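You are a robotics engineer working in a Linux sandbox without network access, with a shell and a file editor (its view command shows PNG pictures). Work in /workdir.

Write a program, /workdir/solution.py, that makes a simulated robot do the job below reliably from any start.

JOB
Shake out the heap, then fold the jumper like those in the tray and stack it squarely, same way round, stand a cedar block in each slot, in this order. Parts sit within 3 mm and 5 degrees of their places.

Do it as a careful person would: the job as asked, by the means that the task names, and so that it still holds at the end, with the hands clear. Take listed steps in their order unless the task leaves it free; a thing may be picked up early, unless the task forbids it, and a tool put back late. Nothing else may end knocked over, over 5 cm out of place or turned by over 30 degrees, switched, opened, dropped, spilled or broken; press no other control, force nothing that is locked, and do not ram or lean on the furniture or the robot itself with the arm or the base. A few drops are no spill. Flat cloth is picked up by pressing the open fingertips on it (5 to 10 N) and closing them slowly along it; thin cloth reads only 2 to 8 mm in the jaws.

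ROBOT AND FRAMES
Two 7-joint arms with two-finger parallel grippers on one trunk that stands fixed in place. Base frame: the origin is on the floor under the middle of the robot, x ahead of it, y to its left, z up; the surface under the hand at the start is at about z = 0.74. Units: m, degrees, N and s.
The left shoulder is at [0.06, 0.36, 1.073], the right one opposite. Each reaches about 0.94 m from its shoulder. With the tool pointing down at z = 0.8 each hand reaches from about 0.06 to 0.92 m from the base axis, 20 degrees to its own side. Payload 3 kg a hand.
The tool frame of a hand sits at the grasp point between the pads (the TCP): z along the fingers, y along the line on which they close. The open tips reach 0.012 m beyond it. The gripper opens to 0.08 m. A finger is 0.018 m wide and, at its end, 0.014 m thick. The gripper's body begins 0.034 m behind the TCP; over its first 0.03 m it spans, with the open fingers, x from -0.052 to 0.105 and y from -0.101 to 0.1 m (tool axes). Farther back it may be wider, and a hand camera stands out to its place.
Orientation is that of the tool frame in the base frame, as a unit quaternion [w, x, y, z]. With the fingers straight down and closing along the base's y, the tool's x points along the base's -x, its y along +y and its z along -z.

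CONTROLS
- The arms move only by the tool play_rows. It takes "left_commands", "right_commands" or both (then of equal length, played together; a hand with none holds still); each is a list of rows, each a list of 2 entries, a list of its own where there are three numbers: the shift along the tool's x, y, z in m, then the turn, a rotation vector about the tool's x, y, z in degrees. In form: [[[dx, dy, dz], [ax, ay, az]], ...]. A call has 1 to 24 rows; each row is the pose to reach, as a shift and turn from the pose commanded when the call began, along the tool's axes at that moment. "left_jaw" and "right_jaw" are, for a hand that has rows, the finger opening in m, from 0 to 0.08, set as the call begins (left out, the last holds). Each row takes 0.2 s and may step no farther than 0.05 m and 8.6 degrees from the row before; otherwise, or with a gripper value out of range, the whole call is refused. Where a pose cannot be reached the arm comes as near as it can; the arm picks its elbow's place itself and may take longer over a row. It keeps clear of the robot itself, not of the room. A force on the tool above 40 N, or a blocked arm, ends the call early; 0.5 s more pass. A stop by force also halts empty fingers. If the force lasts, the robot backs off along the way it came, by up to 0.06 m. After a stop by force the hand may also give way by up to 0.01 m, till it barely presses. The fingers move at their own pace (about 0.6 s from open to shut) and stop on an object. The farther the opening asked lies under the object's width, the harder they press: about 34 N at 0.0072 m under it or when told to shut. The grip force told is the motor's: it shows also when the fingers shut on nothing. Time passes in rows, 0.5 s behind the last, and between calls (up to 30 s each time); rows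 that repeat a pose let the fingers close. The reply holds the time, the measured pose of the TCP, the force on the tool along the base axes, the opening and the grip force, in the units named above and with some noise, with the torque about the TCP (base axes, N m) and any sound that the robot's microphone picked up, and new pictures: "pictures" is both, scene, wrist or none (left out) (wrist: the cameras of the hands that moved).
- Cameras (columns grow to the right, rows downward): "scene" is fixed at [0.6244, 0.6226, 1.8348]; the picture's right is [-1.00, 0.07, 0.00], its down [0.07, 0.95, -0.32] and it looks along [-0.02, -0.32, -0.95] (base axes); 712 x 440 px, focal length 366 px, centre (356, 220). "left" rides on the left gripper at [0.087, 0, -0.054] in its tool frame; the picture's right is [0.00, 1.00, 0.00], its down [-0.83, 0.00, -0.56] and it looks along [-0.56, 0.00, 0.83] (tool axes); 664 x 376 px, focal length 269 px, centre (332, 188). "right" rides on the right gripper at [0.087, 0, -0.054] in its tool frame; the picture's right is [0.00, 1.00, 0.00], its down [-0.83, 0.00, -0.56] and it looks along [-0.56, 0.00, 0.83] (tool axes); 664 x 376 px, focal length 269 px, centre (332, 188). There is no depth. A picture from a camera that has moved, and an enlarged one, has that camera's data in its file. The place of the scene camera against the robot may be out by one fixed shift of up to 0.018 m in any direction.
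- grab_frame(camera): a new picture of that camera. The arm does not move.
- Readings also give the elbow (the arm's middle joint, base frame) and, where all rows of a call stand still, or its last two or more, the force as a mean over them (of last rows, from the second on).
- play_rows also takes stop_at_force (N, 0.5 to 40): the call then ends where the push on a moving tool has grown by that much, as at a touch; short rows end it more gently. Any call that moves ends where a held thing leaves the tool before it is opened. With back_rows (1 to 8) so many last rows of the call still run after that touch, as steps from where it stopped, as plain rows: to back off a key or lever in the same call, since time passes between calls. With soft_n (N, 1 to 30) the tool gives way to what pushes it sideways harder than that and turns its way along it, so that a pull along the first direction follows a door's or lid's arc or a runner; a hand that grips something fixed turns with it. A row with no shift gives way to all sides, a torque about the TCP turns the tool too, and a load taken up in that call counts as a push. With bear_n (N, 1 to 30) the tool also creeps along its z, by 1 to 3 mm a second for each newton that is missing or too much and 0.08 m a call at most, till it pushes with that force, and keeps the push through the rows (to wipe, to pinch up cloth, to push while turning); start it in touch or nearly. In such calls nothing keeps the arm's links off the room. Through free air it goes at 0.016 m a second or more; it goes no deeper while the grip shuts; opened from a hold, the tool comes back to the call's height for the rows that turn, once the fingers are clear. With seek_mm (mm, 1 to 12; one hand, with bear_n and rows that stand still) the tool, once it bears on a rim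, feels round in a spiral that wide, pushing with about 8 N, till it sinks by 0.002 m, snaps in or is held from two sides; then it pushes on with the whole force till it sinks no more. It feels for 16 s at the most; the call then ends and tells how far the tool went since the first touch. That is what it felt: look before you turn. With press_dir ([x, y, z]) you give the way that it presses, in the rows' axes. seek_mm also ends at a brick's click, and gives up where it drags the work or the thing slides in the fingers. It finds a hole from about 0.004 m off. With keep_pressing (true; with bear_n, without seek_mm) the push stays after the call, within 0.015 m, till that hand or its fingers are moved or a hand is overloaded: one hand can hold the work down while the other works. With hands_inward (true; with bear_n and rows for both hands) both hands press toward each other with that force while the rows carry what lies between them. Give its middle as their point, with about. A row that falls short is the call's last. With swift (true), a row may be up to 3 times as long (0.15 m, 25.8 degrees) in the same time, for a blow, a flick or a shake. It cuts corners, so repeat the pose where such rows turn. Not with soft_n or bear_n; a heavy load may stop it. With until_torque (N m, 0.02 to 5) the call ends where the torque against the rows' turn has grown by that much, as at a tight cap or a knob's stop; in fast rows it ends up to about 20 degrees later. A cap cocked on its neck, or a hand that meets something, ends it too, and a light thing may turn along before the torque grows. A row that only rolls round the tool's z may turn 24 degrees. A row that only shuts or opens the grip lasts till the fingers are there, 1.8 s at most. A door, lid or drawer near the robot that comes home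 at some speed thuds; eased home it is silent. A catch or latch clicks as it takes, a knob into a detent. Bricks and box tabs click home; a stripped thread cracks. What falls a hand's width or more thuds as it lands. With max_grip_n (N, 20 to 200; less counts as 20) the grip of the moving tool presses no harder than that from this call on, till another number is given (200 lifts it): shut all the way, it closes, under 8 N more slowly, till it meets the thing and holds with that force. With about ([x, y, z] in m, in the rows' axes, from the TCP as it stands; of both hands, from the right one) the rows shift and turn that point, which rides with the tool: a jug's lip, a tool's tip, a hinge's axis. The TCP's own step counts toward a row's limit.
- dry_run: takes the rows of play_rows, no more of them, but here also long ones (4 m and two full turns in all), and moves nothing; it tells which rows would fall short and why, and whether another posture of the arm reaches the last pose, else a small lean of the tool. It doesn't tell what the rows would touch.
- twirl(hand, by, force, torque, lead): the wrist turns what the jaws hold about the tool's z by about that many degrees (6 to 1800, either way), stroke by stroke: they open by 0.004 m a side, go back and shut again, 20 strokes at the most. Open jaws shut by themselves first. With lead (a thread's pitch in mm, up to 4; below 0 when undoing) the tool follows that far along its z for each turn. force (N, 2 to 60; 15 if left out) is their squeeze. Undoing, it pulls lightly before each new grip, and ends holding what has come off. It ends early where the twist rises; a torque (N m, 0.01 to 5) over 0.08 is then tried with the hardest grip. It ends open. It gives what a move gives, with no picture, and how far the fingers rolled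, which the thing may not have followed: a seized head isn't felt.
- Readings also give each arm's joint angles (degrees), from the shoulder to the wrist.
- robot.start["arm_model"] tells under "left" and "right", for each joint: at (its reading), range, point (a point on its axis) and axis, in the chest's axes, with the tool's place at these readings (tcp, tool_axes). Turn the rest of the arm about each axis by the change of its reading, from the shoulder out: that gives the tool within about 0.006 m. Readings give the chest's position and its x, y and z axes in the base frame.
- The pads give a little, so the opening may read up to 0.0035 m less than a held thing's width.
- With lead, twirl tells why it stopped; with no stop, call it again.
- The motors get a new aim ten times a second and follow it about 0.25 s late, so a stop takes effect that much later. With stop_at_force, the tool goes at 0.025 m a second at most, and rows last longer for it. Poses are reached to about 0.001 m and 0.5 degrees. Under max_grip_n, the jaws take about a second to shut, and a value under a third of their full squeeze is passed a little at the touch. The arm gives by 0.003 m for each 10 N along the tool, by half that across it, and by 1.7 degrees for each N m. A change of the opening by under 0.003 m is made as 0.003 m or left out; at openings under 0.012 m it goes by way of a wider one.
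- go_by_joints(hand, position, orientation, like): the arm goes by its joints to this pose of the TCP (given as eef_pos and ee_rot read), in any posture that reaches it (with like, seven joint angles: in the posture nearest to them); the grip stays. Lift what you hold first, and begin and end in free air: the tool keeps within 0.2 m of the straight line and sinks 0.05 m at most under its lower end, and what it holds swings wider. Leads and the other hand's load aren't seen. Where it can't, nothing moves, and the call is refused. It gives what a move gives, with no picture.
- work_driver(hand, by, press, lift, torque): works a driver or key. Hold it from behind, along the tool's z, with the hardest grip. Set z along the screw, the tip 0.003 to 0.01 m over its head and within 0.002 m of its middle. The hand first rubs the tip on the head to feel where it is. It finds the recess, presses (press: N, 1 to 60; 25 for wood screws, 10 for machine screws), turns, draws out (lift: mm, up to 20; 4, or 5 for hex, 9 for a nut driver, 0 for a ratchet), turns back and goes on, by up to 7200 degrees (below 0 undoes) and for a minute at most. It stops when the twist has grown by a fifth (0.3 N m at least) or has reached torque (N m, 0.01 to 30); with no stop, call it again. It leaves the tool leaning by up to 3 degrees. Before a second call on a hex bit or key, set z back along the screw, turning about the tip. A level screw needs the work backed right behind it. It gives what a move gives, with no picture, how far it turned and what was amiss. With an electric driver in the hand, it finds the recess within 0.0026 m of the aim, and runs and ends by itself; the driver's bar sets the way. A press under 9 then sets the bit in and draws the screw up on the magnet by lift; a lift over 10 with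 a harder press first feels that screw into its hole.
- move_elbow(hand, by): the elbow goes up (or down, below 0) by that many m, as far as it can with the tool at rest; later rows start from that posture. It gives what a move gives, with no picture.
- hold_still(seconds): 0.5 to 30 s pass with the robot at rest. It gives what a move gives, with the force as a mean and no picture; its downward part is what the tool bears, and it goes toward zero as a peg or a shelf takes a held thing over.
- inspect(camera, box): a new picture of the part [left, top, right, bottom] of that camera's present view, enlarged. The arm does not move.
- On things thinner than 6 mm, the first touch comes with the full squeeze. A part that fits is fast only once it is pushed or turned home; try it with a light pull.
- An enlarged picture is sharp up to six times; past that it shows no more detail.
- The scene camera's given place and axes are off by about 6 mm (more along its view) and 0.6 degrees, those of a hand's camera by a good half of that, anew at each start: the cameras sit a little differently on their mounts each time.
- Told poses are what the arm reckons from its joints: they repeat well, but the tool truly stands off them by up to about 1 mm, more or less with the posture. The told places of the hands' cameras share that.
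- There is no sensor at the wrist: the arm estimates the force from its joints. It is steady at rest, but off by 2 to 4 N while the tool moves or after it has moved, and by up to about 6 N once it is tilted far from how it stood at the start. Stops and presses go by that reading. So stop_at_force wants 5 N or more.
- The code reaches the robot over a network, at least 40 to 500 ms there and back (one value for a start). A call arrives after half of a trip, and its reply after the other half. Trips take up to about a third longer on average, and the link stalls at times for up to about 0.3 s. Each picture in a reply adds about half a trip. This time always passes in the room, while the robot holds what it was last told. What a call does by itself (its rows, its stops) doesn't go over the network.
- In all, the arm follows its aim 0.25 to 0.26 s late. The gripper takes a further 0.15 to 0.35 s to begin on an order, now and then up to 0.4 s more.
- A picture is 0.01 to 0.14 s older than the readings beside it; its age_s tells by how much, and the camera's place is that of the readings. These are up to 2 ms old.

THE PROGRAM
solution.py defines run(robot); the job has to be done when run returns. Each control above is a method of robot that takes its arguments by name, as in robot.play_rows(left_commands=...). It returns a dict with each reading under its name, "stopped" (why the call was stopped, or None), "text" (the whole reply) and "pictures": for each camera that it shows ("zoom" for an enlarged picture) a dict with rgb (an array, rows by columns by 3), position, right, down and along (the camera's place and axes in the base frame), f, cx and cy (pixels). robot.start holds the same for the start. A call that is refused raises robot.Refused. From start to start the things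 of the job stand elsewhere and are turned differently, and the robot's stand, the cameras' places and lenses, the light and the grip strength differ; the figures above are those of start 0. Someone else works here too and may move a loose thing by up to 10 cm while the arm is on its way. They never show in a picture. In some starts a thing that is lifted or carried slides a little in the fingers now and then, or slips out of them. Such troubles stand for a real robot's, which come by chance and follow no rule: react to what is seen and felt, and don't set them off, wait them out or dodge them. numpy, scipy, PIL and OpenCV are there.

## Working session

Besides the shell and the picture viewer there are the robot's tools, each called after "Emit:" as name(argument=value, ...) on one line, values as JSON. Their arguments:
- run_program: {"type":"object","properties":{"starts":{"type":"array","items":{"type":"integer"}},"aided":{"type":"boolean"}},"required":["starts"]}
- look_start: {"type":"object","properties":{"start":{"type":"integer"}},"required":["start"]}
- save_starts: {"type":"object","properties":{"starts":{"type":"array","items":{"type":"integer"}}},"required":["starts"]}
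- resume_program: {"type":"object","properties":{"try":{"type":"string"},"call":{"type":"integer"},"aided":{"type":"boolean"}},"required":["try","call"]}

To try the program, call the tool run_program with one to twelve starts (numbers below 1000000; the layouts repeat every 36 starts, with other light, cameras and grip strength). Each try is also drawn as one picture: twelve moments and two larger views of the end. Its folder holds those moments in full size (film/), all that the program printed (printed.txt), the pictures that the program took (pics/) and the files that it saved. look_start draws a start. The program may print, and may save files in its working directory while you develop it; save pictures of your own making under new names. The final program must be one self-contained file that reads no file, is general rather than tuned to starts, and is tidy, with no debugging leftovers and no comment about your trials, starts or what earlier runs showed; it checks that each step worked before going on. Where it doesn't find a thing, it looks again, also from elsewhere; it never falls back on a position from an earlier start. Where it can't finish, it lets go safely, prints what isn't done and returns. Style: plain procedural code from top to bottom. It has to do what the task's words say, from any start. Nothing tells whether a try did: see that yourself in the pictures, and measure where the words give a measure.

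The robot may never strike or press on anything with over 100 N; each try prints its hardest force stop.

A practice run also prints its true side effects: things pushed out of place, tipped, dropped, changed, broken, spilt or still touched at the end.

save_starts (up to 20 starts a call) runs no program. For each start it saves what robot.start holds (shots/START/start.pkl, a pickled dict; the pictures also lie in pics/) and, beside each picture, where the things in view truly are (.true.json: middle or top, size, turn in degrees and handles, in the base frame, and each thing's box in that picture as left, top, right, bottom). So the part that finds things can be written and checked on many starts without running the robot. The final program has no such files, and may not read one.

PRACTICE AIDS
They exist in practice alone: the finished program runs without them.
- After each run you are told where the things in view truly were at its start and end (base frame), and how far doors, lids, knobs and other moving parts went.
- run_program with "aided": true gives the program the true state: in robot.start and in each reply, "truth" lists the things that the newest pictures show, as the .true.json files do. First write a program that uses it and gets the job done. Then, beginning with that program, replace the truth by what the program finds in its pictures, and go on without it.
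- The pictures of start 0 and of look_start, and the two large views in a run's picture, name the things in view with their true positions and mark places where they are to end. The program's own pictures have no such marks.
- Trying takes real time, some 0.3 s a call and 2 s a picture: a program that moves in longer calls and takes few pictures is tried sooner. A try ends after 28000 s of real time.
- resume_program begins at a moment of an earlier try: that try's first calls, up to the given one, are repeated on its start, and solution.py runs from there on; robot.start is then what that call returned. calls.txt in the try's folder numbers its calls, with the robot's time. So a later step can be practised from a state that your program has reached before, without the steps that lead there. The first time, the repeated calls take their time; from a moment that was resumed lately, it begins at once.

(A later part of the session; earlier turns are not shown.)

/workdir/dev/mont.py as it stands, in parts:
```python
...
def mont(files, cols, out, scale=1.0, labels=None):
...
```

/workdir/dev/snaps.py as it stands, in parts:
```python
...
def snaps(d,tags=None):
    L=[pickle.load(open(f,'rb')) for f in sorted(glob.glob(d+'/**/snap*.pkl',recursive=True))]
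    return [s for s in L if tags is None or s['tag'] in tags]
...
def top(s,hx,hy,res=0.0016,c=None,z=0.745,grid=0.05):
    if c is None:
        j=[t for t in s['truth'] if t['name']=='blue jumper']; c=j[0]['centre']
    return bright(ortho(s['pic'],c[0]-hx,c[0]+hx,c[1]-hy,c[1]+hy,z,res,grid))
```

```bash
cd /workdir; cat dev/exp_common.py; cat dev/exp3.py; cat dev/build.py dev/fake.py dev/vis.py dev/mont.py dev/snaps.py
```

```text
import time, json
STARTS=__STARTS__
LOG=[]
def log(*a):
    s=' '.join(str(np.round(x,4).tolist()) if isinstance(x,np.ndarray) else str(x) for x in a)
    with open('log.txt','a') as f: f.write('%6.1f %s\n'%(STATE['reply']['t'],s))
def which(robot):
    p=np.array(robot.start['left_eef_pos']+robot.start['right_eef_pos'])
    return min(STARTS,key=lambda s:np.abs(np.array(STARTS[s])-p).sum())
def thing(name,r=None): return [t for t in (r or STATE['reply']).get('truth',[]) if t['name']==name]
def jum():
    j=thing('blue jumper')
    if j: STATE['j']=j[0]; log('truth',j[0]['own_corners'],j[0]['neck'],j[0]['lies_open'],j[0]['top_z'])
    return STATE['j']
def rep(tag):
    r=STATE['reply']; log(tag,r['stopped'],*[f"{h[0]}:{r[h+'_eef_pos']} F{r[h+'_ft_force']} w{r[h+'_width']}" for h in HANDS])
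def snap(tag,pic):
    k=STATE['snap']=STATE.get('snap',0)+1
    import pickle; pickle.dump({'tag':tag,'pic':pic,'truth':STATE['reply'].get('truth'),'t':STATE['reply']['t']},open('snap%02d_%s.pkl'%(k,tag),'wb'))
TOUCH=TABLE+TIP
def other(h): return 'right' if h=='left' else 'left'
def pinch(goals,width=0.03,force=7,top=0.0,slide=None):
    move({h:[at_height(p,max(pose_of(h)[2],TOUCH+0.08)) if False else at_height(p,TOUCH+0.07+top),at_height(p,TOUCH+0.03+top),at_height(p,TOUCH+0.008+top)] for h,p in goals.items()},jaw={h:width for h in goals})
    play({h:[None]*4 for h in goals},bear_n=force); rep('bear')
    if slide is None: play({h:[None]*3 for h in goals},jaw={h:0.0 for h in goals},bear_n=force,pictures='wrist')
    else: play({h:[shifted(pose_of(h),*(slide[h]*k)) for k in (0.33,0.67,1,1)] for h in goals},jaw={h:0.0 for h in goals},bear_n=force,pictures='wrist')
    rep('shut')
    for h in goals: snap('shut',STATE['reply']['pictures'][h])
def arc(a,b,rise,n=8):
    out=[]
    for k in range(1,n+1):
        t=np.pi*k/n; s=0.5*(k/n)+0.5*(1-np.cos(t))/2
        out.append(shifted(a+(b-a)*s,dz=rise*np.sin(t)))
    return out
def release(hands,width=0.03):
    for h in hands: snap('laid',STATE['reply']['pictures'][h])
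    set_jaws({h:width for h in hands}); rep('open')
def view(hand,xy,H,tag,**kw):
    g={hand:[shifted(pose_of(hand),dz=0.04),view_pose(hand,xy,H)]}
    o=other(hand)
    if np.linalg.norm(pose_of(o)[:3]-rest_pose(o)[:3])>0.05: g[o]=[shifted(pose_of(o),dz=0.1),rest_pose(o)]
    if pose_of(hand)[2]<0.85: move({h:shifted(pose_of(h),dz=0.04) for h in g},step=0.02)
    r=move(g,jaw={hand:0.08},hold=1,pictures='wrist'); rep('view '+tag); jum(); snap(tag,r['pictures'][hand]); return r['pictures'][hand]
def points(pic,xy,ymin):
    G=grid(xy,(0.35,0.48),0.743,0.002); m=(sample(pic,blueness(pic['rgb']),G)>0.07)&(G[...,1]>ymin)
    m=ndimage.binary_opening(m,iterations=2)
    l,n=ndimage.label(m); k=np.argmax(np.bincount(l.ravel())[1:])+1
    return G[l==k][:,:2]
def tip(P,near):
    Q=P[np.linalg.norm(P-near,axis=1)<0.11]
    d=unit(Q[np.linalg.norm(Q-near,axis=1)<0.055].mean(0)-Q.mean(0))
    Q=Q[np.linalg.norm(Q-near,axis=1)<0.07]
    s=Q@d; c=Q[s>s.max()-0.03].mean(0)
    return c,d
def to_A(first,x0,yc,ymin):
    j=jum(); c=np.array(j['centre'][:2]); h=np.array(j['own_corners'][first][:2])
    d=unit(h-c); p=h-d*(0.008 if first else 0.012)
    g=make_pose(p,TOUCH,jaw_yaw('left',p,across(d),0))
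    g=within_reach('left',g,heading(g[3]))
    pinch({'left':g},0.05,top=0.004)
    y=g[3]
    move({'left':[at_height(g,0.9),within_reach('left',make_pose(p-[0.12,0.05],1.2,y*0.5)),within_reach('left',make_pose((0.5,yc-0.2),1.5))],'right':rest_pose('right')},hold=3); rep('up')
    move({'left':[within_reach('left',make_pose((0.5,yc-0.2),1.42)),within_reach('left',make_pose((0.5,yc+0.05),1.3)),make_pose((0.5,yc+0.33),1.08)]},step=0.04); rep('draped')
    r=move({'right':view_pose('right',(0.5,yc-0.2),0.35)},pictures='wrist',hold=1); j=jum(); snap('drape',r['pictures']['right'])
    P=points(r['pictures']['right'],(0.5,yc-0.2),ymin)
    c,d=tip(P,np.array(j['own_corners'][1-first][:2])); log('cuff',c,d)
    pinch({'right':make_pose(c,TOUCH,jaw_yaw('right',c,across(d),0))},0.06)
    def both(x,z,w,lean=0): return {h:within_reach(h,make_pose((x,yc+SIDE[h]*w),z,0,(lean,0))) for h in HANDS}
    def seq(*L): return {h:[l[h] for l in L] for h in HANDS}
    move(seq(both(0.55,1.15,0.28),both(0.55,1.2,0.335))); rep('spread')
    b=both(0.55,1.2,0.335)
    play({h:[shifted(b[h],dz=z) for z in (0.05,0.05,-0.05,-0.05,0.05,0.05,-0.05,-0.05,0,0,0)] for h in HANDS},swift=True,pictures='scene'); rep('shaken'); jum()
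    xa=x0+0.07
    move(seq(both(xa+0.2,1.09,0.335),both(xa+0.19,1.03,0.335),both(xa-0.11,0.80,0.325),both(xa-0.13,0.765,0.32)),step=0.035,pictures='wrist'); rep('laid')
    release(HANDS,0.04)
    return view('left',(xa+0.05,yc),0.55,'A')
def hem_A(pic,xy,ymin):
    P=points(pic,xy,ymin); P=P[P[:,0]>P[:,0].max()-0.08]
    return {h:P[np.argmax(P[:,0]+SIDE[h]*P[:,1])] for h in HANDS}
def frame():
    j=STATE['j']; s=np.array(j['own_corners'])[2:,:2]; n=np.array(j['neck'][:2])
    V=unit(s[0]-s[1]); V*=np.sign(V[1]); U=across(V); m=s.mean(0)
    U*=np.sign((m-np.array(j['centre'][:2]))@U)
    return lambda u,v:m+U*(u+0.038)+V*v,U,V
def carry(hand,a,b,closing,rise,zend=0.008,width=0.03,slide=False,top=0.0,tilt=0.0):
    g=make_pose(a,TOUCH,jaw_yaw(hand,a,closing,0)); g=within_reach(hand,g,heading(g[3]))
    pinch({hand:g},width,top=top,slide={hand:unit(b-a)*width/2} if slide else None)
    e=g.copy(); e[:3]=np.r_[b,TOUCH+zend]; e[4:]+=unit(b-a)*tilt
    move({hand:arc(pose_of(hand),e,rise)},hold=1,pictures='wrist'); rep('carried')
    release([hand],0.025)
def cloth(s,v):
    tr=np.array(thing('woollens tray')[0]['centre']) if thing('woollens tray') else np.array(thing('folded jumper')[0]['centre'])+[0.026,0,0]
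    x0=round((tr[0]-0.032)/0.05)*0.05+0.032; yc=tr[1]+0.52; ymin=tr[1]+0.12
    pic=to_A(v['first'],x0,yc,ymin); xa=x0+0.07
    H=hem_A(pic,(xa,yc),ymin); log('hem',H['left'],H['right'])
    V=unit(H['left']-H['right']); U=-across(V)
    g={}
    for h in HANDS:
        p=H[h]-V*SIDE[h]*0.018-U*0.008; q=make_pose(p,TOUCH,jaw_yaw(h,p,U,-90*SIDE[h])); g[h]=within_reach(h,q,heading(q[3]))
    pinch(g,0.03,top=0.003)
    if v['F']=='open':
        move({h:arc(pose_of(h),at_height(shifted(g[h],*(-U*0.405)),TOUCH+0.006),0.14,12) for h in HANDS},hold=1,pictures='wrist')
    else:
        def both(x,z): return {h:within_reach(h,make_pose((x,yc+SIDE[h]*0.113),z,-90*SIDE[h])) for h in HANDS}
        def seq(*L): return {h:[l[h] for l in L] for h in HANDS}
        move(seq(both(0.55,1.0),both(0.45,1.3))); rep('hemup')
        b=both(0.45,1.3)
        play({h:[shifted(b[h],dz=z) for z in (-0.08,-0.08,0,0,-0.08,-0.08,0,0,0)] for h in HANDS},swift=True,pictures='scene'); rep('shaken'); jum()
        if v['F']=='away': move(seq(both(xa-0.2,1.25),both(xa-0.14,1.1),both(xa+0.16,0.8),both(xa+0.22,TOUCH+0.008)),step=0.035,pictures='wrist')
        else: move(seq(both(xa+0.14,1.25),both(xa+0.12,1.1),both(xa-0.16,0.8),both(xa-0.22,TOUCH+0.008)),step=0.035,pictures='wrist')
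    release(HANDS)
    pic=view('left',(xa,yc),0.55,'F'); pt,U,V=frame()
    r=move({'left':view_pose('left',pt(-0.05,0),0.25)},hold=1,pictures='wrist'); snap('collar',r['pictures']['left'])
    P=points(pic,(xa,yc),ymin)
    cuffs=sorted(np.array(STATE['j']['own_corners'])[:2,:2],key=lambda c:-c[1])
    if v['F']!='open':
        g={}
        for h,c in zip(HANDS,cuffs):
            c,d=tip(P,c); q=make_pose(c,TOUCH,jaw_yaw(h,c,across(d),0)); g[h]=within_reach(h,q,heading(q[3]))
        pinch(g,0.05)
        move({h:[at_height(g[h],0.8),within_reach(h,make_pose(pt(-0.02,SIDE[h]*0.33),0.88,g[h][3])),within_reach(h,make_pose(pt(-0.23,SIDE[h]*0.36),TOUCH+0.01,g[h][3]))] for h in HANDS},step=0.03,pictures='wrist')
        release(HANDS); pic=view('left',(xa,yc),0.55,'F2'); pt,U,V=frame(); P=points(pic,(xa,yc),ymin)
        cuffs=sorted(np.array(STATE['j']['own_corners'])[:2,:2],key=lambda c:-c[1])
    mid=pt(-0.175,0); sl=v.get('slide',False); tilt=v.get('tilt',0)
    def flap(sg,u):
        e=0.128+min(1,(u+0.345)/0.21)*0.022
        carry('left',pt(u,sg*(e-0.004)),pt(u,sg*(0.176-e+0.012)),V,0.035,0.010 if u<-0.2 else 0.014,slide=sl,tilt=tilt)
        view('left',mid,0.42,'flap')
    def cuff_now(sg):
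        c=[np.array(k[:2]) for k in STATE['j']['own_corners'][:2]]
        return c[idx[sg]]
    own=np.array(STATE['j']['own_corners'])[:2,:2]; idx={1:int(np.argmax(own[:,1])),-1:int(np.argmin(own[:,1]))}
    for sg,h in ((1,'left'),(-1,'right')):
        c,d=tip(P,cuffs[0 if sg>0 else 1])
        if h=='right' and v['S'] in ('first','pull'): move({'left':rest_pose('left')})
        if v['S']=='first':
            b=pt(-0.265,-sg*0.025); carry(h,c,b,b-c,0.13,0.012); view('left',mid,0.45,'sleeve')
        elif v['S']=='pull':
            b=pt(-0.24,-sg*0.16); g=make_pose(c,TOUCH,jaw_yaw(h,c,V,0)); pinch({h:g},0.03)
            e=make_pose(b,TOUCH+0.04,g[3]); e2=make_pose(pt(-0.28,sg*0.04),TOUCH+0.014,g[3])
            move({h:arc(pose_of(h),e,0.16,14)+arc(e,e2,0.04,6)},pictures='wrist'); release([h]); view('left',mid,0.45,'sleeve')
            flap(sg,-0.32)
        elif v['S']=='classic':
            for u in v['flaps']: flap(sg,u)
            pic=STATE['reply']['pictures']['left']; c,d=tip(points(pic,mid,ymin),cuff_now(sg)); b=pt(-0.31,sg*0.03)
            if h=='right': move({'left':rest_pose('left')})
            carry(h,c,b,V,0.08,0.016); view('left',mid,0.45,'sleeve')
    if v['S']=='first':
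        for sg in (1,-1):
            for u in v['flaps']: flap(sg,u)
    ue,ut,dr=(-0.34,-0.012,U) if v['half']!='collar' else (-0.03,-0.315,-U)
    hs=HANDS if v['half']!='one' else ('left',)
    g={h:make_pose(pt(ue,SIDE[h]*0.068*(len(hs)-1)),TOUCH,jaw_yaw(h,mid,U,-90*SIDE[h]),-V*SIDE[h]*20*(len(hs)-1)) for h in hs}
    if len(hs)==2: move({h:at_height(shifted(g[h],*(V*SIDE[h]*0.06)),0.95) for h in hs})
    pinch(g,0.04,top=0.008)
    move({h:arc(pose_of(h),at_height(shifted(g[h],*(U*(ut-ue))),TOUCH+0.022),0.12,12) for h in hs},hold=1,pictures='wrist'); rep('half')
    release(hs); cen=pt(-0.085,0) if v['half']!='collar' else pt(-0.26,0)
    pic=view('left',cen,0.35,'pack'); Q=points(pic,cen,ymin)
    o={'open':dr,'crease':-dr,'side':-V}[v['T']]
    cen=Q.mean(0); band=Q[abs((Q-cen)@across(o))<0.02]; edge=cen+o*((band-cen)@o).max()*0.975
    move({'left':rest_pose('left')})
    p=edge-o*0.012; g=make_pose(p,TOUCH,jaw_yaw('right',p,o,45),-o*v.get('scoop',0))
    pinch({'right':g},0.06,top=0.016,force=9)
    pile=np.array([x0-0.026,tr[1]+0.002]); zt=0.799
    move({'right':arc(pose_of('right'),make_pose(p-o*0.15,1.05,g[3]),0.0,10)},pictures='scene'); rep('lifted'); jum()
    r=move({'left':make_pose(p-o*0.15+[0.0,0.33],0.97,-90,(0,-40))},pictures='wrist'); snap('hang',r['pictures']['left'])
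    move({'left':rest_pose('left'),'right':[make_pose(pile-o*0.09,1.05,g[3])]},hold=3)
    move({'right':[make_pose(pile-o*0.08,zt+0.185,g[3]),make_pose(pile-o*0.04,zt+0.13,g[3]),make_pose(pile+o*0.05,zt+0.045,g[3]),make_pose(pile+o*0.08,zt+0.022,g[3])]},step=0.02,pictures='wrist'); rep('put')
    release(['right'],0.05); view('right',pile,0.35,'end')
def blocks(s):
    B=thing('cedar block'); tr=np.array(thing('woollens tray')[0]['centre']); c=tr[:2]+[0.1355,0]
    for yaw,H,dx in ((0,0.45,0),(0,0.22,0),(90,0.22,0),(170,0.22,0),(-70,0.22,0),(0,0.22,0.12),(170,0.22,0.12),(90,0.22,0.12),(0,0.16,0.12)):
        r=move({'right':view_pose('right',c+[dx,0],H,yaw),'left':rest_pose('left')},hold=1,pictures='wrist'); rep('cal'); snap('cal',r['pictures']['right'])
    for k,b in enumerate(sorted([b for b in B if b['tilt']<10],key=lambda b:-abs(wrap(b['yaw'],180)))):
        p=np.array(b['centre'][:2]); cl=heading(b['yaw']); yaw=jaw_yaw('right',p,cl,90); z=b['foot_top_z'][1]-0.004
        g=make_pose(p,z,yaw)
        r=move({'right':[at_height(g,0.9),at_height(g,z+0.04)]},jaw={'right':0.046},hold=1,pictures='wrist'); snap('pre',r['pictures']['right'])
        move({'right':g},step=0.015,hold=1); rep('down'); set_jaws({'right':0.0},max_grip_n=30); rep('grip')
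        r=move({'right':at_height(g,0.87)},pictures='wrist',hold=1); snap('held',r['pictures']['right'])
        t=c+[0,(k-1.5)*0.0535]+[0.0015*(k==1),0.0015*(k==2)]; ty=180 if yaw>90 else 0; zb=z-b['foot_top_z'][0]
        g=make_pose(t,0.77+zb+0.006,ty)
        r=move({'right':[at_height(g,0.87),g]},hold=1,pictures='wrist'); snap('over',r['pictures']['right']); rep('over')
        move({'right':at_height(g,0.745+zb)},step=0.008,stop_at_force=7); rep('in'); log(STATE['reply']['text'][:300])
        if pose_of('right')[2]>0.765+zb:
            play({'right':[None]*3},bear_n=8,seek_mm=4); rep('seek'); log(STATE['reply']['text'])
        play({'right':[None]*5},bear_n=8); rep('seat')
        set_jaws({'right':0.044}); r=move({'right':at_height(g,0.9)},step=0.03,pictures='wrist',hold=1); snap('placed',r['pictures']['right']); log(thing('cedar block'))
VAR={
 8:dict(first=1,F='open',S='first',flaps=(-0.08,-0.32),half='hem',T='open'),
 2:dict(first=1,F='open',S='first',flaps=(-0.32,-0.08),half='collar',T='crease',slide=True),
 6:dict(first=1,F='open',S='first',flaps=(-0.16,-0.32),half='hem',T='side',tilt=-25,scoop=10),
 14:dict(first=1,F='open',S='classic',flaps=(-0.08,-0.32),half='one',T='crease',scoop=10),
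 3:dict(first=1,F='open',S='pull',half='collar',T='open',scoop=10,slide=True),
 10:dict(first=0,F='open',S='first',flaps=(-0.10,-0.30),half='hem',T='crease',slide=True,tilt=25,scoop=10),
 20:dict(first=0,F='open',S='pull',half='hem',T='side'),
 31:dict(first=0,F='open',S='classic',flaps=(-0.32,-0.08),half='collar',T='side',slide=True,scoop=10),
 27:dict(first=1,F='away',S='first',flaps=(-0.08,-0.32),half='collar',T='open',slide=True),
 35:dict(first=0,F='toward',S='pull',half='hem',T='crease'),
}
def run(robot):
    STATE.update(robot=robot,reply=robot.start,yaw={'left':0.0,'right':0.0}); s=which(robot); t0=time.time()
    try:
        cloth(s,VAR[s]) if s in VAR else blocks(s)
    except Exception:
        import traceback; print(traceback.format_exc()[-500:])
    print(s,'real',int(time.time()-t0))
import sys,pickle
ST={}
for s in range(36):
    d=pickle.load(open(f'/workdir/shots/{s}/start.pkl','rb')); ST[s]=d['left_eef_pos']+d['right_eef_pos']
t=''.join(open(f).read()+'\n\n' for f in sys.argv[1:]).replace('__STARTS__',repr(ST))
open('/workdir/solution.py','w').write(t.rstrip()+'\n'); compile(t,'s','exec')
# kinematic stand-in that only checks row limits and call formats
import numpy as np,pickle,json,copy
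from scipy.spatial.transform import Rotation as R
class Fake:
    class Refused(Exception): pass
    def __init__(s,n,pic=None,truth=None):
        s.start=pickle.load(open(f'/workdir/shots/{n}/start.pkl','rb')); T={}
        for c in ['scene','left','right']:
            for t in json.load(open(f'/workdir/shots/{n}/pics/000_{c}.true.json'))['things']: T[(t['name'],tuple(t['centre']))]=t
        s.start['truth']=list(T.values()); s.r=copy.deepcopy(s.start); s.pic=pic; s.truth=truth; s.calls=0
    def play_rows(s,**k):
        s.calls+=1; r=copy.deepcopy(s.r); L=set()
        for h in ('left','right'):
            rows=k.get(h+'_commands')
            if rows is None: assert h+'_jaw' not in k; continue
            L.add(len(rows)); assert 1<=len(rows)<=24; json.dumps(rows)
            p=np.zeros(3); q=R.identity(); f=3 if k.get('swift') else 1
            for a,b in rows:
                assert np.linalg.norm(np.array(a)-p)<=0.05*f,('step',np.linalg.norm(np.array(a)-p)); Q=R.from_rotvec(b,degrees=True)
                assert np.degrees((q.inv()*Q).magnitude())<=8.6*f,'turn'; p=np.array(a); q=Q
            w,x,y,z=r[h+'_ee_rot']; R0=R.from_quat([x,y,z,w]); r[h+'_eef_pos']=(np.array(r[h+'_eef_pos'])+R0.apply(p)).tolist()
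            x,y,z,w=(R0*q).as_quat(); r[h+'_ee_rot']=[w,x,y,z]
            if h+'_jaw' in k: r[h+'_width']=max(k[h+'_jaw'],0.003)
        assert len(L)==1; r['t']+=0.2*L.pop()+0.9
        if s.pic is not None: r['pictures']={c:s.pic for c in ('scene','left','right')}
        if s.truth is not None: r['truth']=s.truth
        s.r=r; return r
import json,cv2,numpy as np,glob,os
def load(f):
    c={k:(np.array(v) if isinstance(v,list) else v) for k,v in json.load(open(f[:-4]+'.json')).items()}
    c['rgb']=cv2.imread(f)[:,:,::-1].copy(); return c
def proj(c,P):
    d=np.asarray(P,float)-c['position']; z=d@c['along']
    return np.stack([c['cx']+c['f']*(d@c['right'])/z,c['cy']+c['f']*(d@c['down'])/z],-1)
def ortho(c,x0,x1,y0,y1,z=0.74,res=0.002,grid=0.1):
    xs=np.arange(x1,x0,-res); ys=np.arange(y1,y0,-res)
    X,Y=np.meshgrid(xs,ys,indexing='ij'); P=np.stack([X,Y,np.full_like(X,z)],-1)
    uv=proj(c,P).astype(np.float32)-0.5
    uv[((P-c['position'])@c['along'])<0.01]=-10
    im=cv2.remap(c['rgb'],uv[...,0],uv[...,1],cv2.INTER_LINEAR)[:,:,::-1].copy()
    if grid:
        for x in np.arange(np.ceil(x0/grid)*grid,x1,grid):
            r=int((x1-x)/res); cv2.putText(im,'%.2f'%x,(0,r),0,0.35,(0,255,255),1)
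            for y in np.arange(np.ceil(y0/grid)*grid,y1,grid):
                k=int((y1-y)/res); cv2.drawMarker(im,(k,r),(0,255,255),cv2.MARKER_CROSS,4,1)
        for y in np.arange(np.ceil(y0/grid)*grid,y1,grid): cv2.putText(im,'%.2f'%y,(int((y1-y)/res)-12,im.shape[0]-3),0,0.35,(0,255,255),1)
    return im
import sys, cv2, numpy as np
def mont(files, cols, out, scale=1.0, labels=None):
    ims=[cv2.imread(f) if isinstance(f,str) else f for f in files]
    ims=[cv2.resize(i,None,fx=scale,fy=scale,interpolation=cv2.INTER_AREA if scale<1 else cv2.INTER_CUBIC) for i in ims]
    h=max(i.shape[0] for i in ims); w=max(i.shape[1] for i in ims)
    rows=(len(ims)+cols-1)//cols
    M=np.zeros((rows*h,cols*w,3),np.uint8)
    for k,i in enumerate(ims):
        r,c=divmod(k,cols); M[r*h:r*h+i.shape[0],c*w:c*w+i.shape[1]]=i
        t=labels[k] if labels else (files[k] if isinstance(files[k],str) else str(k))
        cv2.putText(M,str(t)[-40:],(c*w+4,r*h+14),0,0.45,(0,0,0),3);cv2.putText(M,str(t)[-40:],(c*w+4,r*h+14),0,0.45,(0,255,255),1)
    cv2.imwrite(out,M)
if __name__=='__main__':
    mont(sys.argv[4:],int(sys.argv[2]),sys.argv[1],float(sys.argv[3]))
import sys,pickle,glob,os; sys.path.insert(0,'/workdir/dev')
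from vis import *; from mont import mont
def snaps(d,tags=None):
    L=[pickle.load(open(f,'rb')) for f in sorted(glob.glob(d+'/**/snap*.pkl',recursive=True))]
    return [s for s in L if tags is None or s['tag'] in tags]
def bright(im,t=110):
    m=im[...,0].astype(int)-im[...,1]>8
    v=np.percentile(im[...,0][m],70) if m.sum()>200 else 150
    return np.clip(im*(t*1.5/v),0,255).astype(np.uint8)
def top(s,hx,hy,res=0.0016,c=None,z=0.745,grid=0.05):
    if c is None:
        j=[t for t in s['truth'] if t['name']=='blue jumper']; c=j[0]['centre']
    return bright(ortho(s['pic'],c[0]-hx,c[0]+hx,c[1]-hy,c[1]+hy,z,res,grid))
```

```bash
cd /workdir; ls runs/006_start2 runs/006_start2/* | head -80; cat runs/006_start2/log.txt | cut -c1-220 | tail -70
```

```text
runs/006_start2/calls.txt
runs/006_start2/film.png
runs/006_start2/log.txt
runs/006_start2/printed.txt
runs/006_start2/snap01_shut.pkl
runs/006_start2/snap02_drape.pkl
runs/006_start2/snap03_shut.pkl
runs/006_start2/snap04_laid.pkl
runs/006_start2/snap05_laid.pkl
runs/006_start2/snap06_A.pkl
runs/006_start2/snap07_shut.pkl
runs/006_start2/snap08_shut.pkl
runs/006_start2/snap09_laid.pkl
runs/006_start2/snap10_laid.pkl
runs/006_start2/snap11_F.pkl
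runs/006_start2/snap12_collar.pkl
runs/006_start2/snap13_shut.pkl
runs/006_start2/snap14_laid.pkl
runs/006_start2/snap15_sleeve.pkl
runs/006_start2/snap16_shut.pkl
runs/006_start2/snap17_laid.pkl
runs/006_start2/snap18_sleeve.pkl
runs/006_start2/snap19_shut.pkl
runs/006_start2/snap20_laid.pkl
runs/006_start2/snap21_flap.pkl
runs/006_start2/snap22_shut.pkl
runs/006_start2/snap23_laid.pkl
runs/006_start2/snap24_flap.pkl
runs/006_start2/snap25_shut.pkl
runs/006_start2/snap26_laid.pkl
runs/006_start2/snap27_flap.pkl
runs/006_start2/snap28_shut.pkl
runs/006_start2/snap29_laid.pkl
runs/006_start2/snap30_flap.pkl
runs/006_start2/snap31_shut.pkl
runs/006_start2/snap32_shut.pkl
runs/006_start2/snap33_laid.pkl
runs/006_start2/snap34_laid.pkl
runs/006_start2/snap35_pack.pkl
runs/006_start2/snap36_shut.pkl
runs/006_start2/snap37_hang.pkl
runs/006_start2/snap38_laid.pkl
runs/006_start2/snap39_end.pkl
runs/006_start2/solution.py

runs/006_start2:
calls.txt
film
film.png
log.txt
pics
printed.txt
snap01_shut.pkl
snap02_drape.pkl
snap03_shut.pkl
snap04_laid.pkl
snap05_laid.pkl
snap06_A.pkl
snap07_shut.pkl
snap08_shut.pkl
snap09_laid.pkl
snap10_laid.pkl
snap11_F.pkl
snap12_collar.pkl
snap13_shut.pkl
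snap14_laid.pkl
snap15_sleeve.pkl
snap16_shut.pkl
snap17_laid.pkl
snap18_sleeve.pkl
snap19_shut.pkl
snap20_laid.pkl
snap21_flap.pkl
snap22_shut.pkl
snap23_laid.pkl
snap24_flap.pkl
snap25_shut.pkl
snap26_laid.pkl
snap27_flap.pkl
snap28_shut.pkl
   7.5 shut None l:[0.6471, 0.362, 0.7542] F[-0.7, 1.0, 7.8] w0.0048 r:[0.5206, -0.4184, 1.1045] F[0.2, -0.4, 1.5] w0.0799
  14.7 up None l:[0.5004, -0.1389, 1.5002] F[-1.7, -0.5, -2.4] w0.0043 r:[0.3299, -0.5611, 1.1] F[1.0, 0.3, -0.8] w0.0799
  19.1 draped None l:[0.5001, 0.3896, 1.0803] F[0.2, -0.4, -0.7] w0.0041 r:[0.3299, -0.561, 1.0998] F[1.1, -0.2, -1.0] w0.0799
  22.1 truth [[0.538, -0.124, 0.747], [0.489, 0.389, 1.074], [0.535, 0.366, 0.844], [0.442, 0.107, 0.741]] [0.464, 0.267, 0.745] 0.31 1.092
  22.1 cuff [0.5164, -0.1343] [0.091, -0.9958]
  27.3 bear None l:[0.5, 0.3895, 1.0801] F[0.6, -0.4, -1.3] w0.0041 r:[0.5172, -0.1342, 0.7525] F[-1.2, -1.1, 7.7] w0.0598
  28.4 shut stopped in row 1 (right hand): the force on the tool passed its limit at 40 N (the readings are from after the stop); the commanded pose is now the measured one l:[0.5, 0.3898, 1.08] F[0.4, -0.5, -0.8] w0.004
  32.0 spread None l:[0.5504, 0.3941, 1.1996] F[1.3, -0.4, -0.6] w0.0041 r:[0.5502, -0.2758, 1.199] F[0.7, 1.9, -1.8] w0.0036
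  34.8 shaken None l:[0.5502, 0.3953, 1.2005] F[0.6, -0.6, -1.5] w0.0041 r:[0.5501, -0.2745, 1.2008] F[-0.4, 2.6, 0.3] w0.0036
  34.8 truth [[0.559, -0.276, 1.195], [0.539, 0.394, 1.194], [0.562, 0.241, 1.02], [0.553, -0.083, 1.041]] [0.55, 0.079, 0.983] 0.19 1.215
  39.6 laid None l:[0.3708, 0.3799, 0.7661] F[-0.4, 0.2, -0.6] w0.0041 r:[0.3706, -0.2588, 0.7659] F[0.6, 0.6, -1.4] w0.0036
  40.9 open None l:[0.3709, 0.3803, 0.7655] F[-0.2, 0.2, -0.9] w0.04 r:[0.3709, -0.2585, 0.765] F[0.3, 0.1, -1.5] w0.0396
  46.0 view A None l:[0.5935, 0.0599, 1.2077] F[-0.3, 1.8, 0.2] w0.0799 r:[0.3285, -0.5603, 1.0992] F[0.2, 0.1, 0.1] w0.0396
  46.0 truth [[0.387, -0.263, 0.745], [0.362, 0.372, 0.745], [0.564, 0.242, 0.742], [0.547, -0.075, 0.741]] [0.591, 0.076, 0.743] 0.65 0.772
  46.0 hem [0.666, 0.216] [0.668, -0.04]
  51.8 bear None l:[0.6574, 0.1978, 0.7541] F[-1.4, 1.5, 5.8] w0.0301 r:[0.6617, -0.0208, 0.755] F[0.7, -0.8, 2.9] w0.0297
  57.8 shut None l:[0.6572, 0.1973, 0.7542] F[-0.8, 1.6, 7.1] w0.0034 r:[0.6621, -0.0199, 0.7548] F[-1.0, -0.1, 7.1] w0.0029
  64.9 open None l:[0.2529, 0.1953, 0.7565] F[-0.3, -0.1, -1.2] w0.0304 r:[0.2546, -0.0245, 0.7567] F[-0.8, 0.6, 0.1] w0.0298
  71.1 view F None l:[0.5583, 0.0603, 1.2062] F[-0.8, 0.8, 0.4] w0.0799 r:[0.3296, -0.5611, 1.0991] F[0.9, 0.7, 0.4] w0.0298
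  71.1 truth [[0.387, -0.262, 0.745], [0.36, 0.371, 0.744], [0.555, 0.236, 0.743], [0.544, -0.073, 0.741]] [0.59, 0.076, 0.742] 0.92 0.771
  77.7 bear None l:[0.3813, 0.3972, 0.7566] F[-0.4, -0.2, 5.3] w0.0301 r:[0.3296, -0.5612, 1.0991] F[1.4, -0.5, -0.6] w0.0298
  80.5 shut None l:[0.3815, 0.3967, 0.7567] F[0.1, -1.4, 6.8] w0.0041 r:[0.3296, -0.5612, 1.0991] F[1.4, -0.6, -0.7] w0.0298
  84.5 carried None l:[0.3202, 0.0642, 0.7616] F[-0.2, 2.4, 4.1] w0.0041 r:[0.3297, -0.5611, 1.0991] F[1.0, 0.6, -0.2] w0.0298
  86.1 open None l:[0.3202, 0.064, 0.7618] F[0.1, 1.1, 0.0] w0.0251 r:[0.3297, -0.5611, 1.0991] F[1.0, 0.4, -0.1] w0.0298
  89.9 view sleeve None l:[0.4688, 0.0848, 1.1063] F[1.7, 0.7, -0.6] w0.0799 r:[0.3298, -0.5611, 1.0992] F[0.0, 1.2, 0.6] w0.0298
  89.9 truth [[0.387, -0.262, 0.745], [0.307, 0.086, 0.746], [0.531, 0.17, 0.751], [0.544, -0.073, 0.741]] [0.59, 0.078, 0.742] 0.76 0.775
  97.2 bear None l:[0.3285, 0.5586, 1.0998] F[-0.7, 0.5, -0.8] w0.0799 r:[0.3743, -0.2523, 0.7558] F[-0.8, 0.8, 5.2] w0.0298
 103.2 shut None l:[0.3284, 0.5587, 1.0998] F[-0.6, 0.6, -0.8] w0.0799 r:[0.3749, -0.2516, 0.7557] F[-1.3, 1.9, 7.9] w0.0035
 107.2 carried None l:[0.3286, 0.5588, 1.0996] F[-0.3, 0.6, -0.7] w0.0799 r:[0.3234, 0.1143, 0.7591] F[-0.3, -0.4, 1.4] w0.0034
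 108.4 open None l:[0.3286, 0.5587, 1.0996] F[-0.3, 0.5, -0.5] w0.0799 r:[0.3233, 0.1143, 0.7589] F[0.5, -0.4, 1.6] w0.0253
 113.2 view sleeve None l:[0.4709, 0.0862, 1.1046] F[0.0, 1.4, -0.2] w0.0799 r:[0.3313, -0.5605, 1.1] F[0.8, 0.2, 0.4] w0.0253
 113.2 truth [[0.333, 0.113, 0.754], [0.308, 0.081, 0.746], [0.529, 0.17, 0.752], [0.535, -0.026, 0.759]] [0.589, 0.078, 0.742] 0.63 0.771
 117.4 bear None l:[0.2741, 0.2195, 0.7546] F[-0.5, 1.1, 6.9] w0.0301 r:[0.3314, -0.5602, 1.0999] F[-0.3, -0.1, 0.4] w0.0253
 118.8 shut None l:[0.2736, 0.2057, 0.7547] F[-1.2, 2.5, 5.5] w0.0 r:[0.3314, -0.5602, 1.0999] F[-0.4, -0.2, 0.7] w0.0253
 121.3 carried None l:[0.269, 0.148, 0.7588] F[-1.7, 0.7, 0.4] w0.0 r:[0.3315, -0.5602, 1.0999] F[-0.6, -0.7, 0.3] w0.0253
 122.5 open None l:[0.2689, 0.148, 0.7588] F[-1.8, 0.6, 0.4] w0.0251 r:[0.3315, -0.5601, 1.0999] F[-0.7, -0.8, 0.3] w0.0253
 126.4 view flap None l:[0.4705, 0.0876, 1.0757] F[0.6, 1.0, -0.7] w0.0799 r:[0.3317, -0.5602, 1.0998] F[2.0, 0.5, 0.0] w0.0253
 126.4 truth [[0.333, 0.116, 0.754], [0.307, 0.085, 0.746], [0.53, 0.17, 0.751], [0.535, -0.026, 0.759]] [0.589, 0.078, 0.742] 0.64 0.77
 130.2 bear None l:[0.5116, 0.2278, 0.754] F[-1.9, 1.6, 6.9] w0.03 r:[0.3314, -0.5602, 1.0999] F[0.2, 0.2, -0.8] w0.0253
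 131.3 shut stopped in row 3 (left hand): the force on the tool passed its limit at 40 N (the readings are from after the stop); the commanded pose is now the measured one l:[0.5116, 0.2209, 0.7522] F[0.0, 0.9, -0.2] w0.
 133.8 carried None l:[0.5083, 0.1213, 0.7655] F[0.5, 0.2, -0.4] w0.0041 r:[0.3315, -0.5601, 1.0999] F[0.8, 0.8, -0.6] w0.0253
 135.0 open None l:[0.5083, 0.1213, 0.7655] F[0.6, 0.3, -0.2] w0.0251 r:[0.3315, -0.5601, 1.0999] F[0.7, 0.7, -0.5] w0.0253
 138.5 view flap None l:[0.4713, 0.0873, 1.0752] F[-0.1, 1.0, -0.8] w0.0799 r:[0.3315, -0.56, 1.1] F[1.1, 0.6, -1.3] w0.0253
 138.5 truth [[0.333, 0.116, 0.754], [0.307, 0.085, 0.746], [0.532, 0.169, 0.751], [0.535, -0.026, 0.759]] [0.589, 0.078, 0.742] 0.64 0.77
 142.5 bear None l:[0.262, -0.0349, 0.7542] F[-1.4, 1.5, 8.2] w0.0301 r:[0.3314, -0.5601, 1.1] F[0.9, 0.0, 0.1] w0.0253
 143.9 shut None l:[0.2627, -0.0198, 0.7545] F[1.2, -2.2, 5.9] w0.0024 r:[0.3315, -0.5601, 1.0999] F[0.6, 0.1, 1.1] w0.0253
 146.3 carried None l:[0.2653, 0.0352, 0.7603] F[1.0, -0.3, 0.5] w0.0024 r:[0.3315, -0.5601, 1.0999] F[0.3, 0.0, 0.8] w0.0253
 151.9 open None l:[0.2652, 0.0351, 0.7599] F[0.6, 0.1, -0.5] w0.0253 r:[0.3315, -0.5601, 1.0999] F[0.8, 0.4, 0.8] w0.0253
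 155.7 view flap None l:[0.4699, 0.087, 1.0762] F[-0.2, 1.1, -0.1] w0.0799 r:[0.3317, -0.5601, 1.0999] F[0.9, 1.3, -0.5] w0.0253
 155.7 truth [[0.332, 0.115, 0.754], [0.306, 0.082, 0.746], [0.532, 0.169, 0.751], [0.53, -0.031, 0.76]] [0.588, 0.077, 0.744] 0.59 0.771
 159.5 bear None l:[0.5027, -0.0635, 0.7563] F[-0.9, 0.0, 6.6] w0.0302 r:[0.3314, -0.5601, 1.1] F[0.5, 1.3, 0.4] w0.0253
 160.9 shut None l:[0.5032, -0.0501, 0.7561] F[-0.5, -1.8, 6.4] w0.0 r:[0.3315, -0.5601, 1.1] F[0.4, 1.5, 0.4] w0.0253
 163.3 carried None l:[0.5056, 0.0465, 0.7632] F[0.4, 1.8, -0.6] w0.0 r:[0.3316, -0.5601, 1.0999] F[0.7, 1.3, -0.9] w0.0253
 164.5 open None l:[0.5056, 0.0465, 0.7633] F[0.4, 1.8, -0.3] w0.0251 r:[0.3315, -0.5602, 1.0999] F[0.6, 1.5, -0.7] w0.0253
 168.8 view flap None l:[0.4685, 0.0859, 1.0747] F[0.9, 0.7, -0.8] w0.0798 r:[0.3315, -0.5601, 1.1] F[0.8, 0.0, -1.5] w0.0253
 168.8 truth [[0.333, 0.114, 0.754], [0.306, 0.082, 0.746], [0.532, 0.168, 0.751], [0.529, -0.033, 0.758]] [0.587, 0.073, 0.742] 0.6 0.77
 176.1 bear None l:[0.5596, 0.145, 0.7574] F[-0.8, 0.1, -1.2] w0.0398 r:[0.5553, 0.0174, 0.7567] F[-1.3, 0.0, 2.1] w0.0405
 182.1 shut None l:[0.5592, 0.1432, 0.7561] F[-2.6, 0.7, 7.1] w0.0036 r:[0.5554, 0.019, 0.7567] F[0.3, 0.8, 7.7] w0.0041
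 185.5 half None l:[0.2749, 0.1598, 0.7703] F[-1.8, -1.4, -0.3] w0.0036 r:[0.2697, 0.0225, 0.7697] F[0.7, 1.8, 0.4] w0.0041
 187.5 open None l:[0.2753, 0.1597, 0.7706] F[-1.1, 1.1, -0.4] w0.0297 r:[0.2703, 0.0234, 0.7698] F[-0.8, -0.8, -0.8] w0.0301
 193.6 view pack None l:[0.3852, 0.0874, 1.0047] F[0.6, 1.6, -0.8] w0.0799 r:[0.3286, -0.5596, 1.1002] F[-1.5, 1.7, -0.6] w0.0301
 193.6 truth [[0.343, 0.116, 0.752], [0.318, 0.085, 0.746], [0.279, 0.164, 0.745], [0.276, -0.01, 0.744]] [0.221, 0.093, 0.741] 0.32 0.774
 202.0 bear None l:[0.3307, 0.5612, 1.0997] F[0.2, 0.1, 0.8] w0.0799 r:[0.3916, 0.0835, 0.7643] F[0.4, 1.2, 3.2] w0.0601
 204.2 shut None l:[0.3307, 0.5612, 1.0997] F[0.2, -0.1, 0.6] w0.0799 r:[0.3921, 0.0838, 0.7632] F[-1.0, -1.6, 8.7] w0.0084
 206.8 lifted None l:[0.3309, 0.5612, 1.0996] F[0.6, -0.1, 0.4] w0.0799 r:[0.2386, 0.088, 1.0459] F[0.0, 1.1, -2.1] w0.0083
 206.8 truth [[0.231, 0.114, 0.995], [0.227, 0.088, 0.957], [0.197, 0.133, 0.926], [0.188, 0.037, 0.896]] [0.202, 0.092, 0.892] 0.14 1.055
 218.0 put None l:[0.3294, 0.5605, 1.1008] F[-0.3, 1.5, -0.2] w0.0799 r:[0.4852, -0.4617, 0.8227] F[-4.4, 1.9, 9.2] w0.0085
 221.0 open None l:[0.3295, 0.5604, 1.1008] F[-0.6, 1.4, 0.0] w0.0799 r:[0.485, -0.4619, 0.8244] F[1.9, -0.4, 0.9] w0.05
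 225.8 view end None l:[0.3294, 0.5604, 1.1008] F[-0.7, 1.1, -0.1] w0.0799 r:[0.4643, -0.4574, 1.0058] F[0.7, 0.4, 0.1] w0.0799
 225.8 truth [[0.444, -0.431, 0.826], [0.411, -0.453, 0.819], [0.369, -0.405, 0.822], [0.34, -0.515, 0.8]] [0.346, -0.437, 0.807] 0.2 0.847
```

View /workdir/start0/pics/000_scene.png

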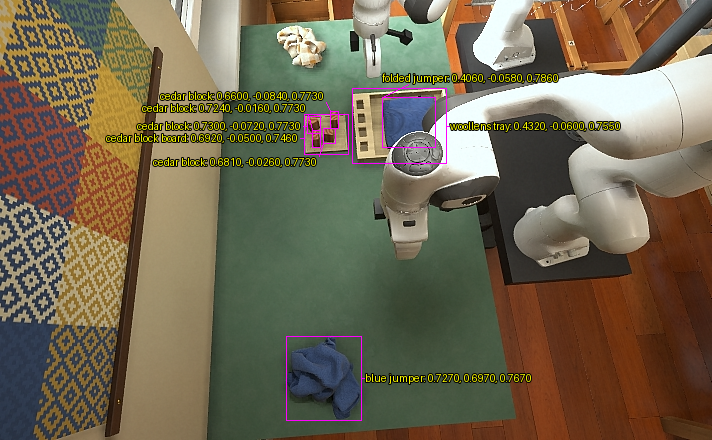

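```bash
cd /workdir; cat > tmp/v.py <<'E'
import sys; sys.path.insert(0,'dev')
from snaps import *
ims=[];lab=[]
for d,tags in (('runs/006_start2',['A','F','sleeve','flap','pack','end']),('runs/006_start14',['F','sleeve','flap','pack','end'])):
    S=snaps(d,tags); 
    c=[t for t in S[0]['truth'] if t['name']=='blue jumper'][0]['centre']
    for s in S:
        ims.append(top(s,0.24,0.36 if s['tag'] in 'AF' or True else 0.2,0.0022,c=None if s['tag'] in('end',) else [0.44,c[1]],grid=0.1)); lab.append(d[-7:]+s['tag'])
mont(ims,5,'view/a.png',1,lab)
E
python3 tmp/v.py
```

```text
(no output)
```

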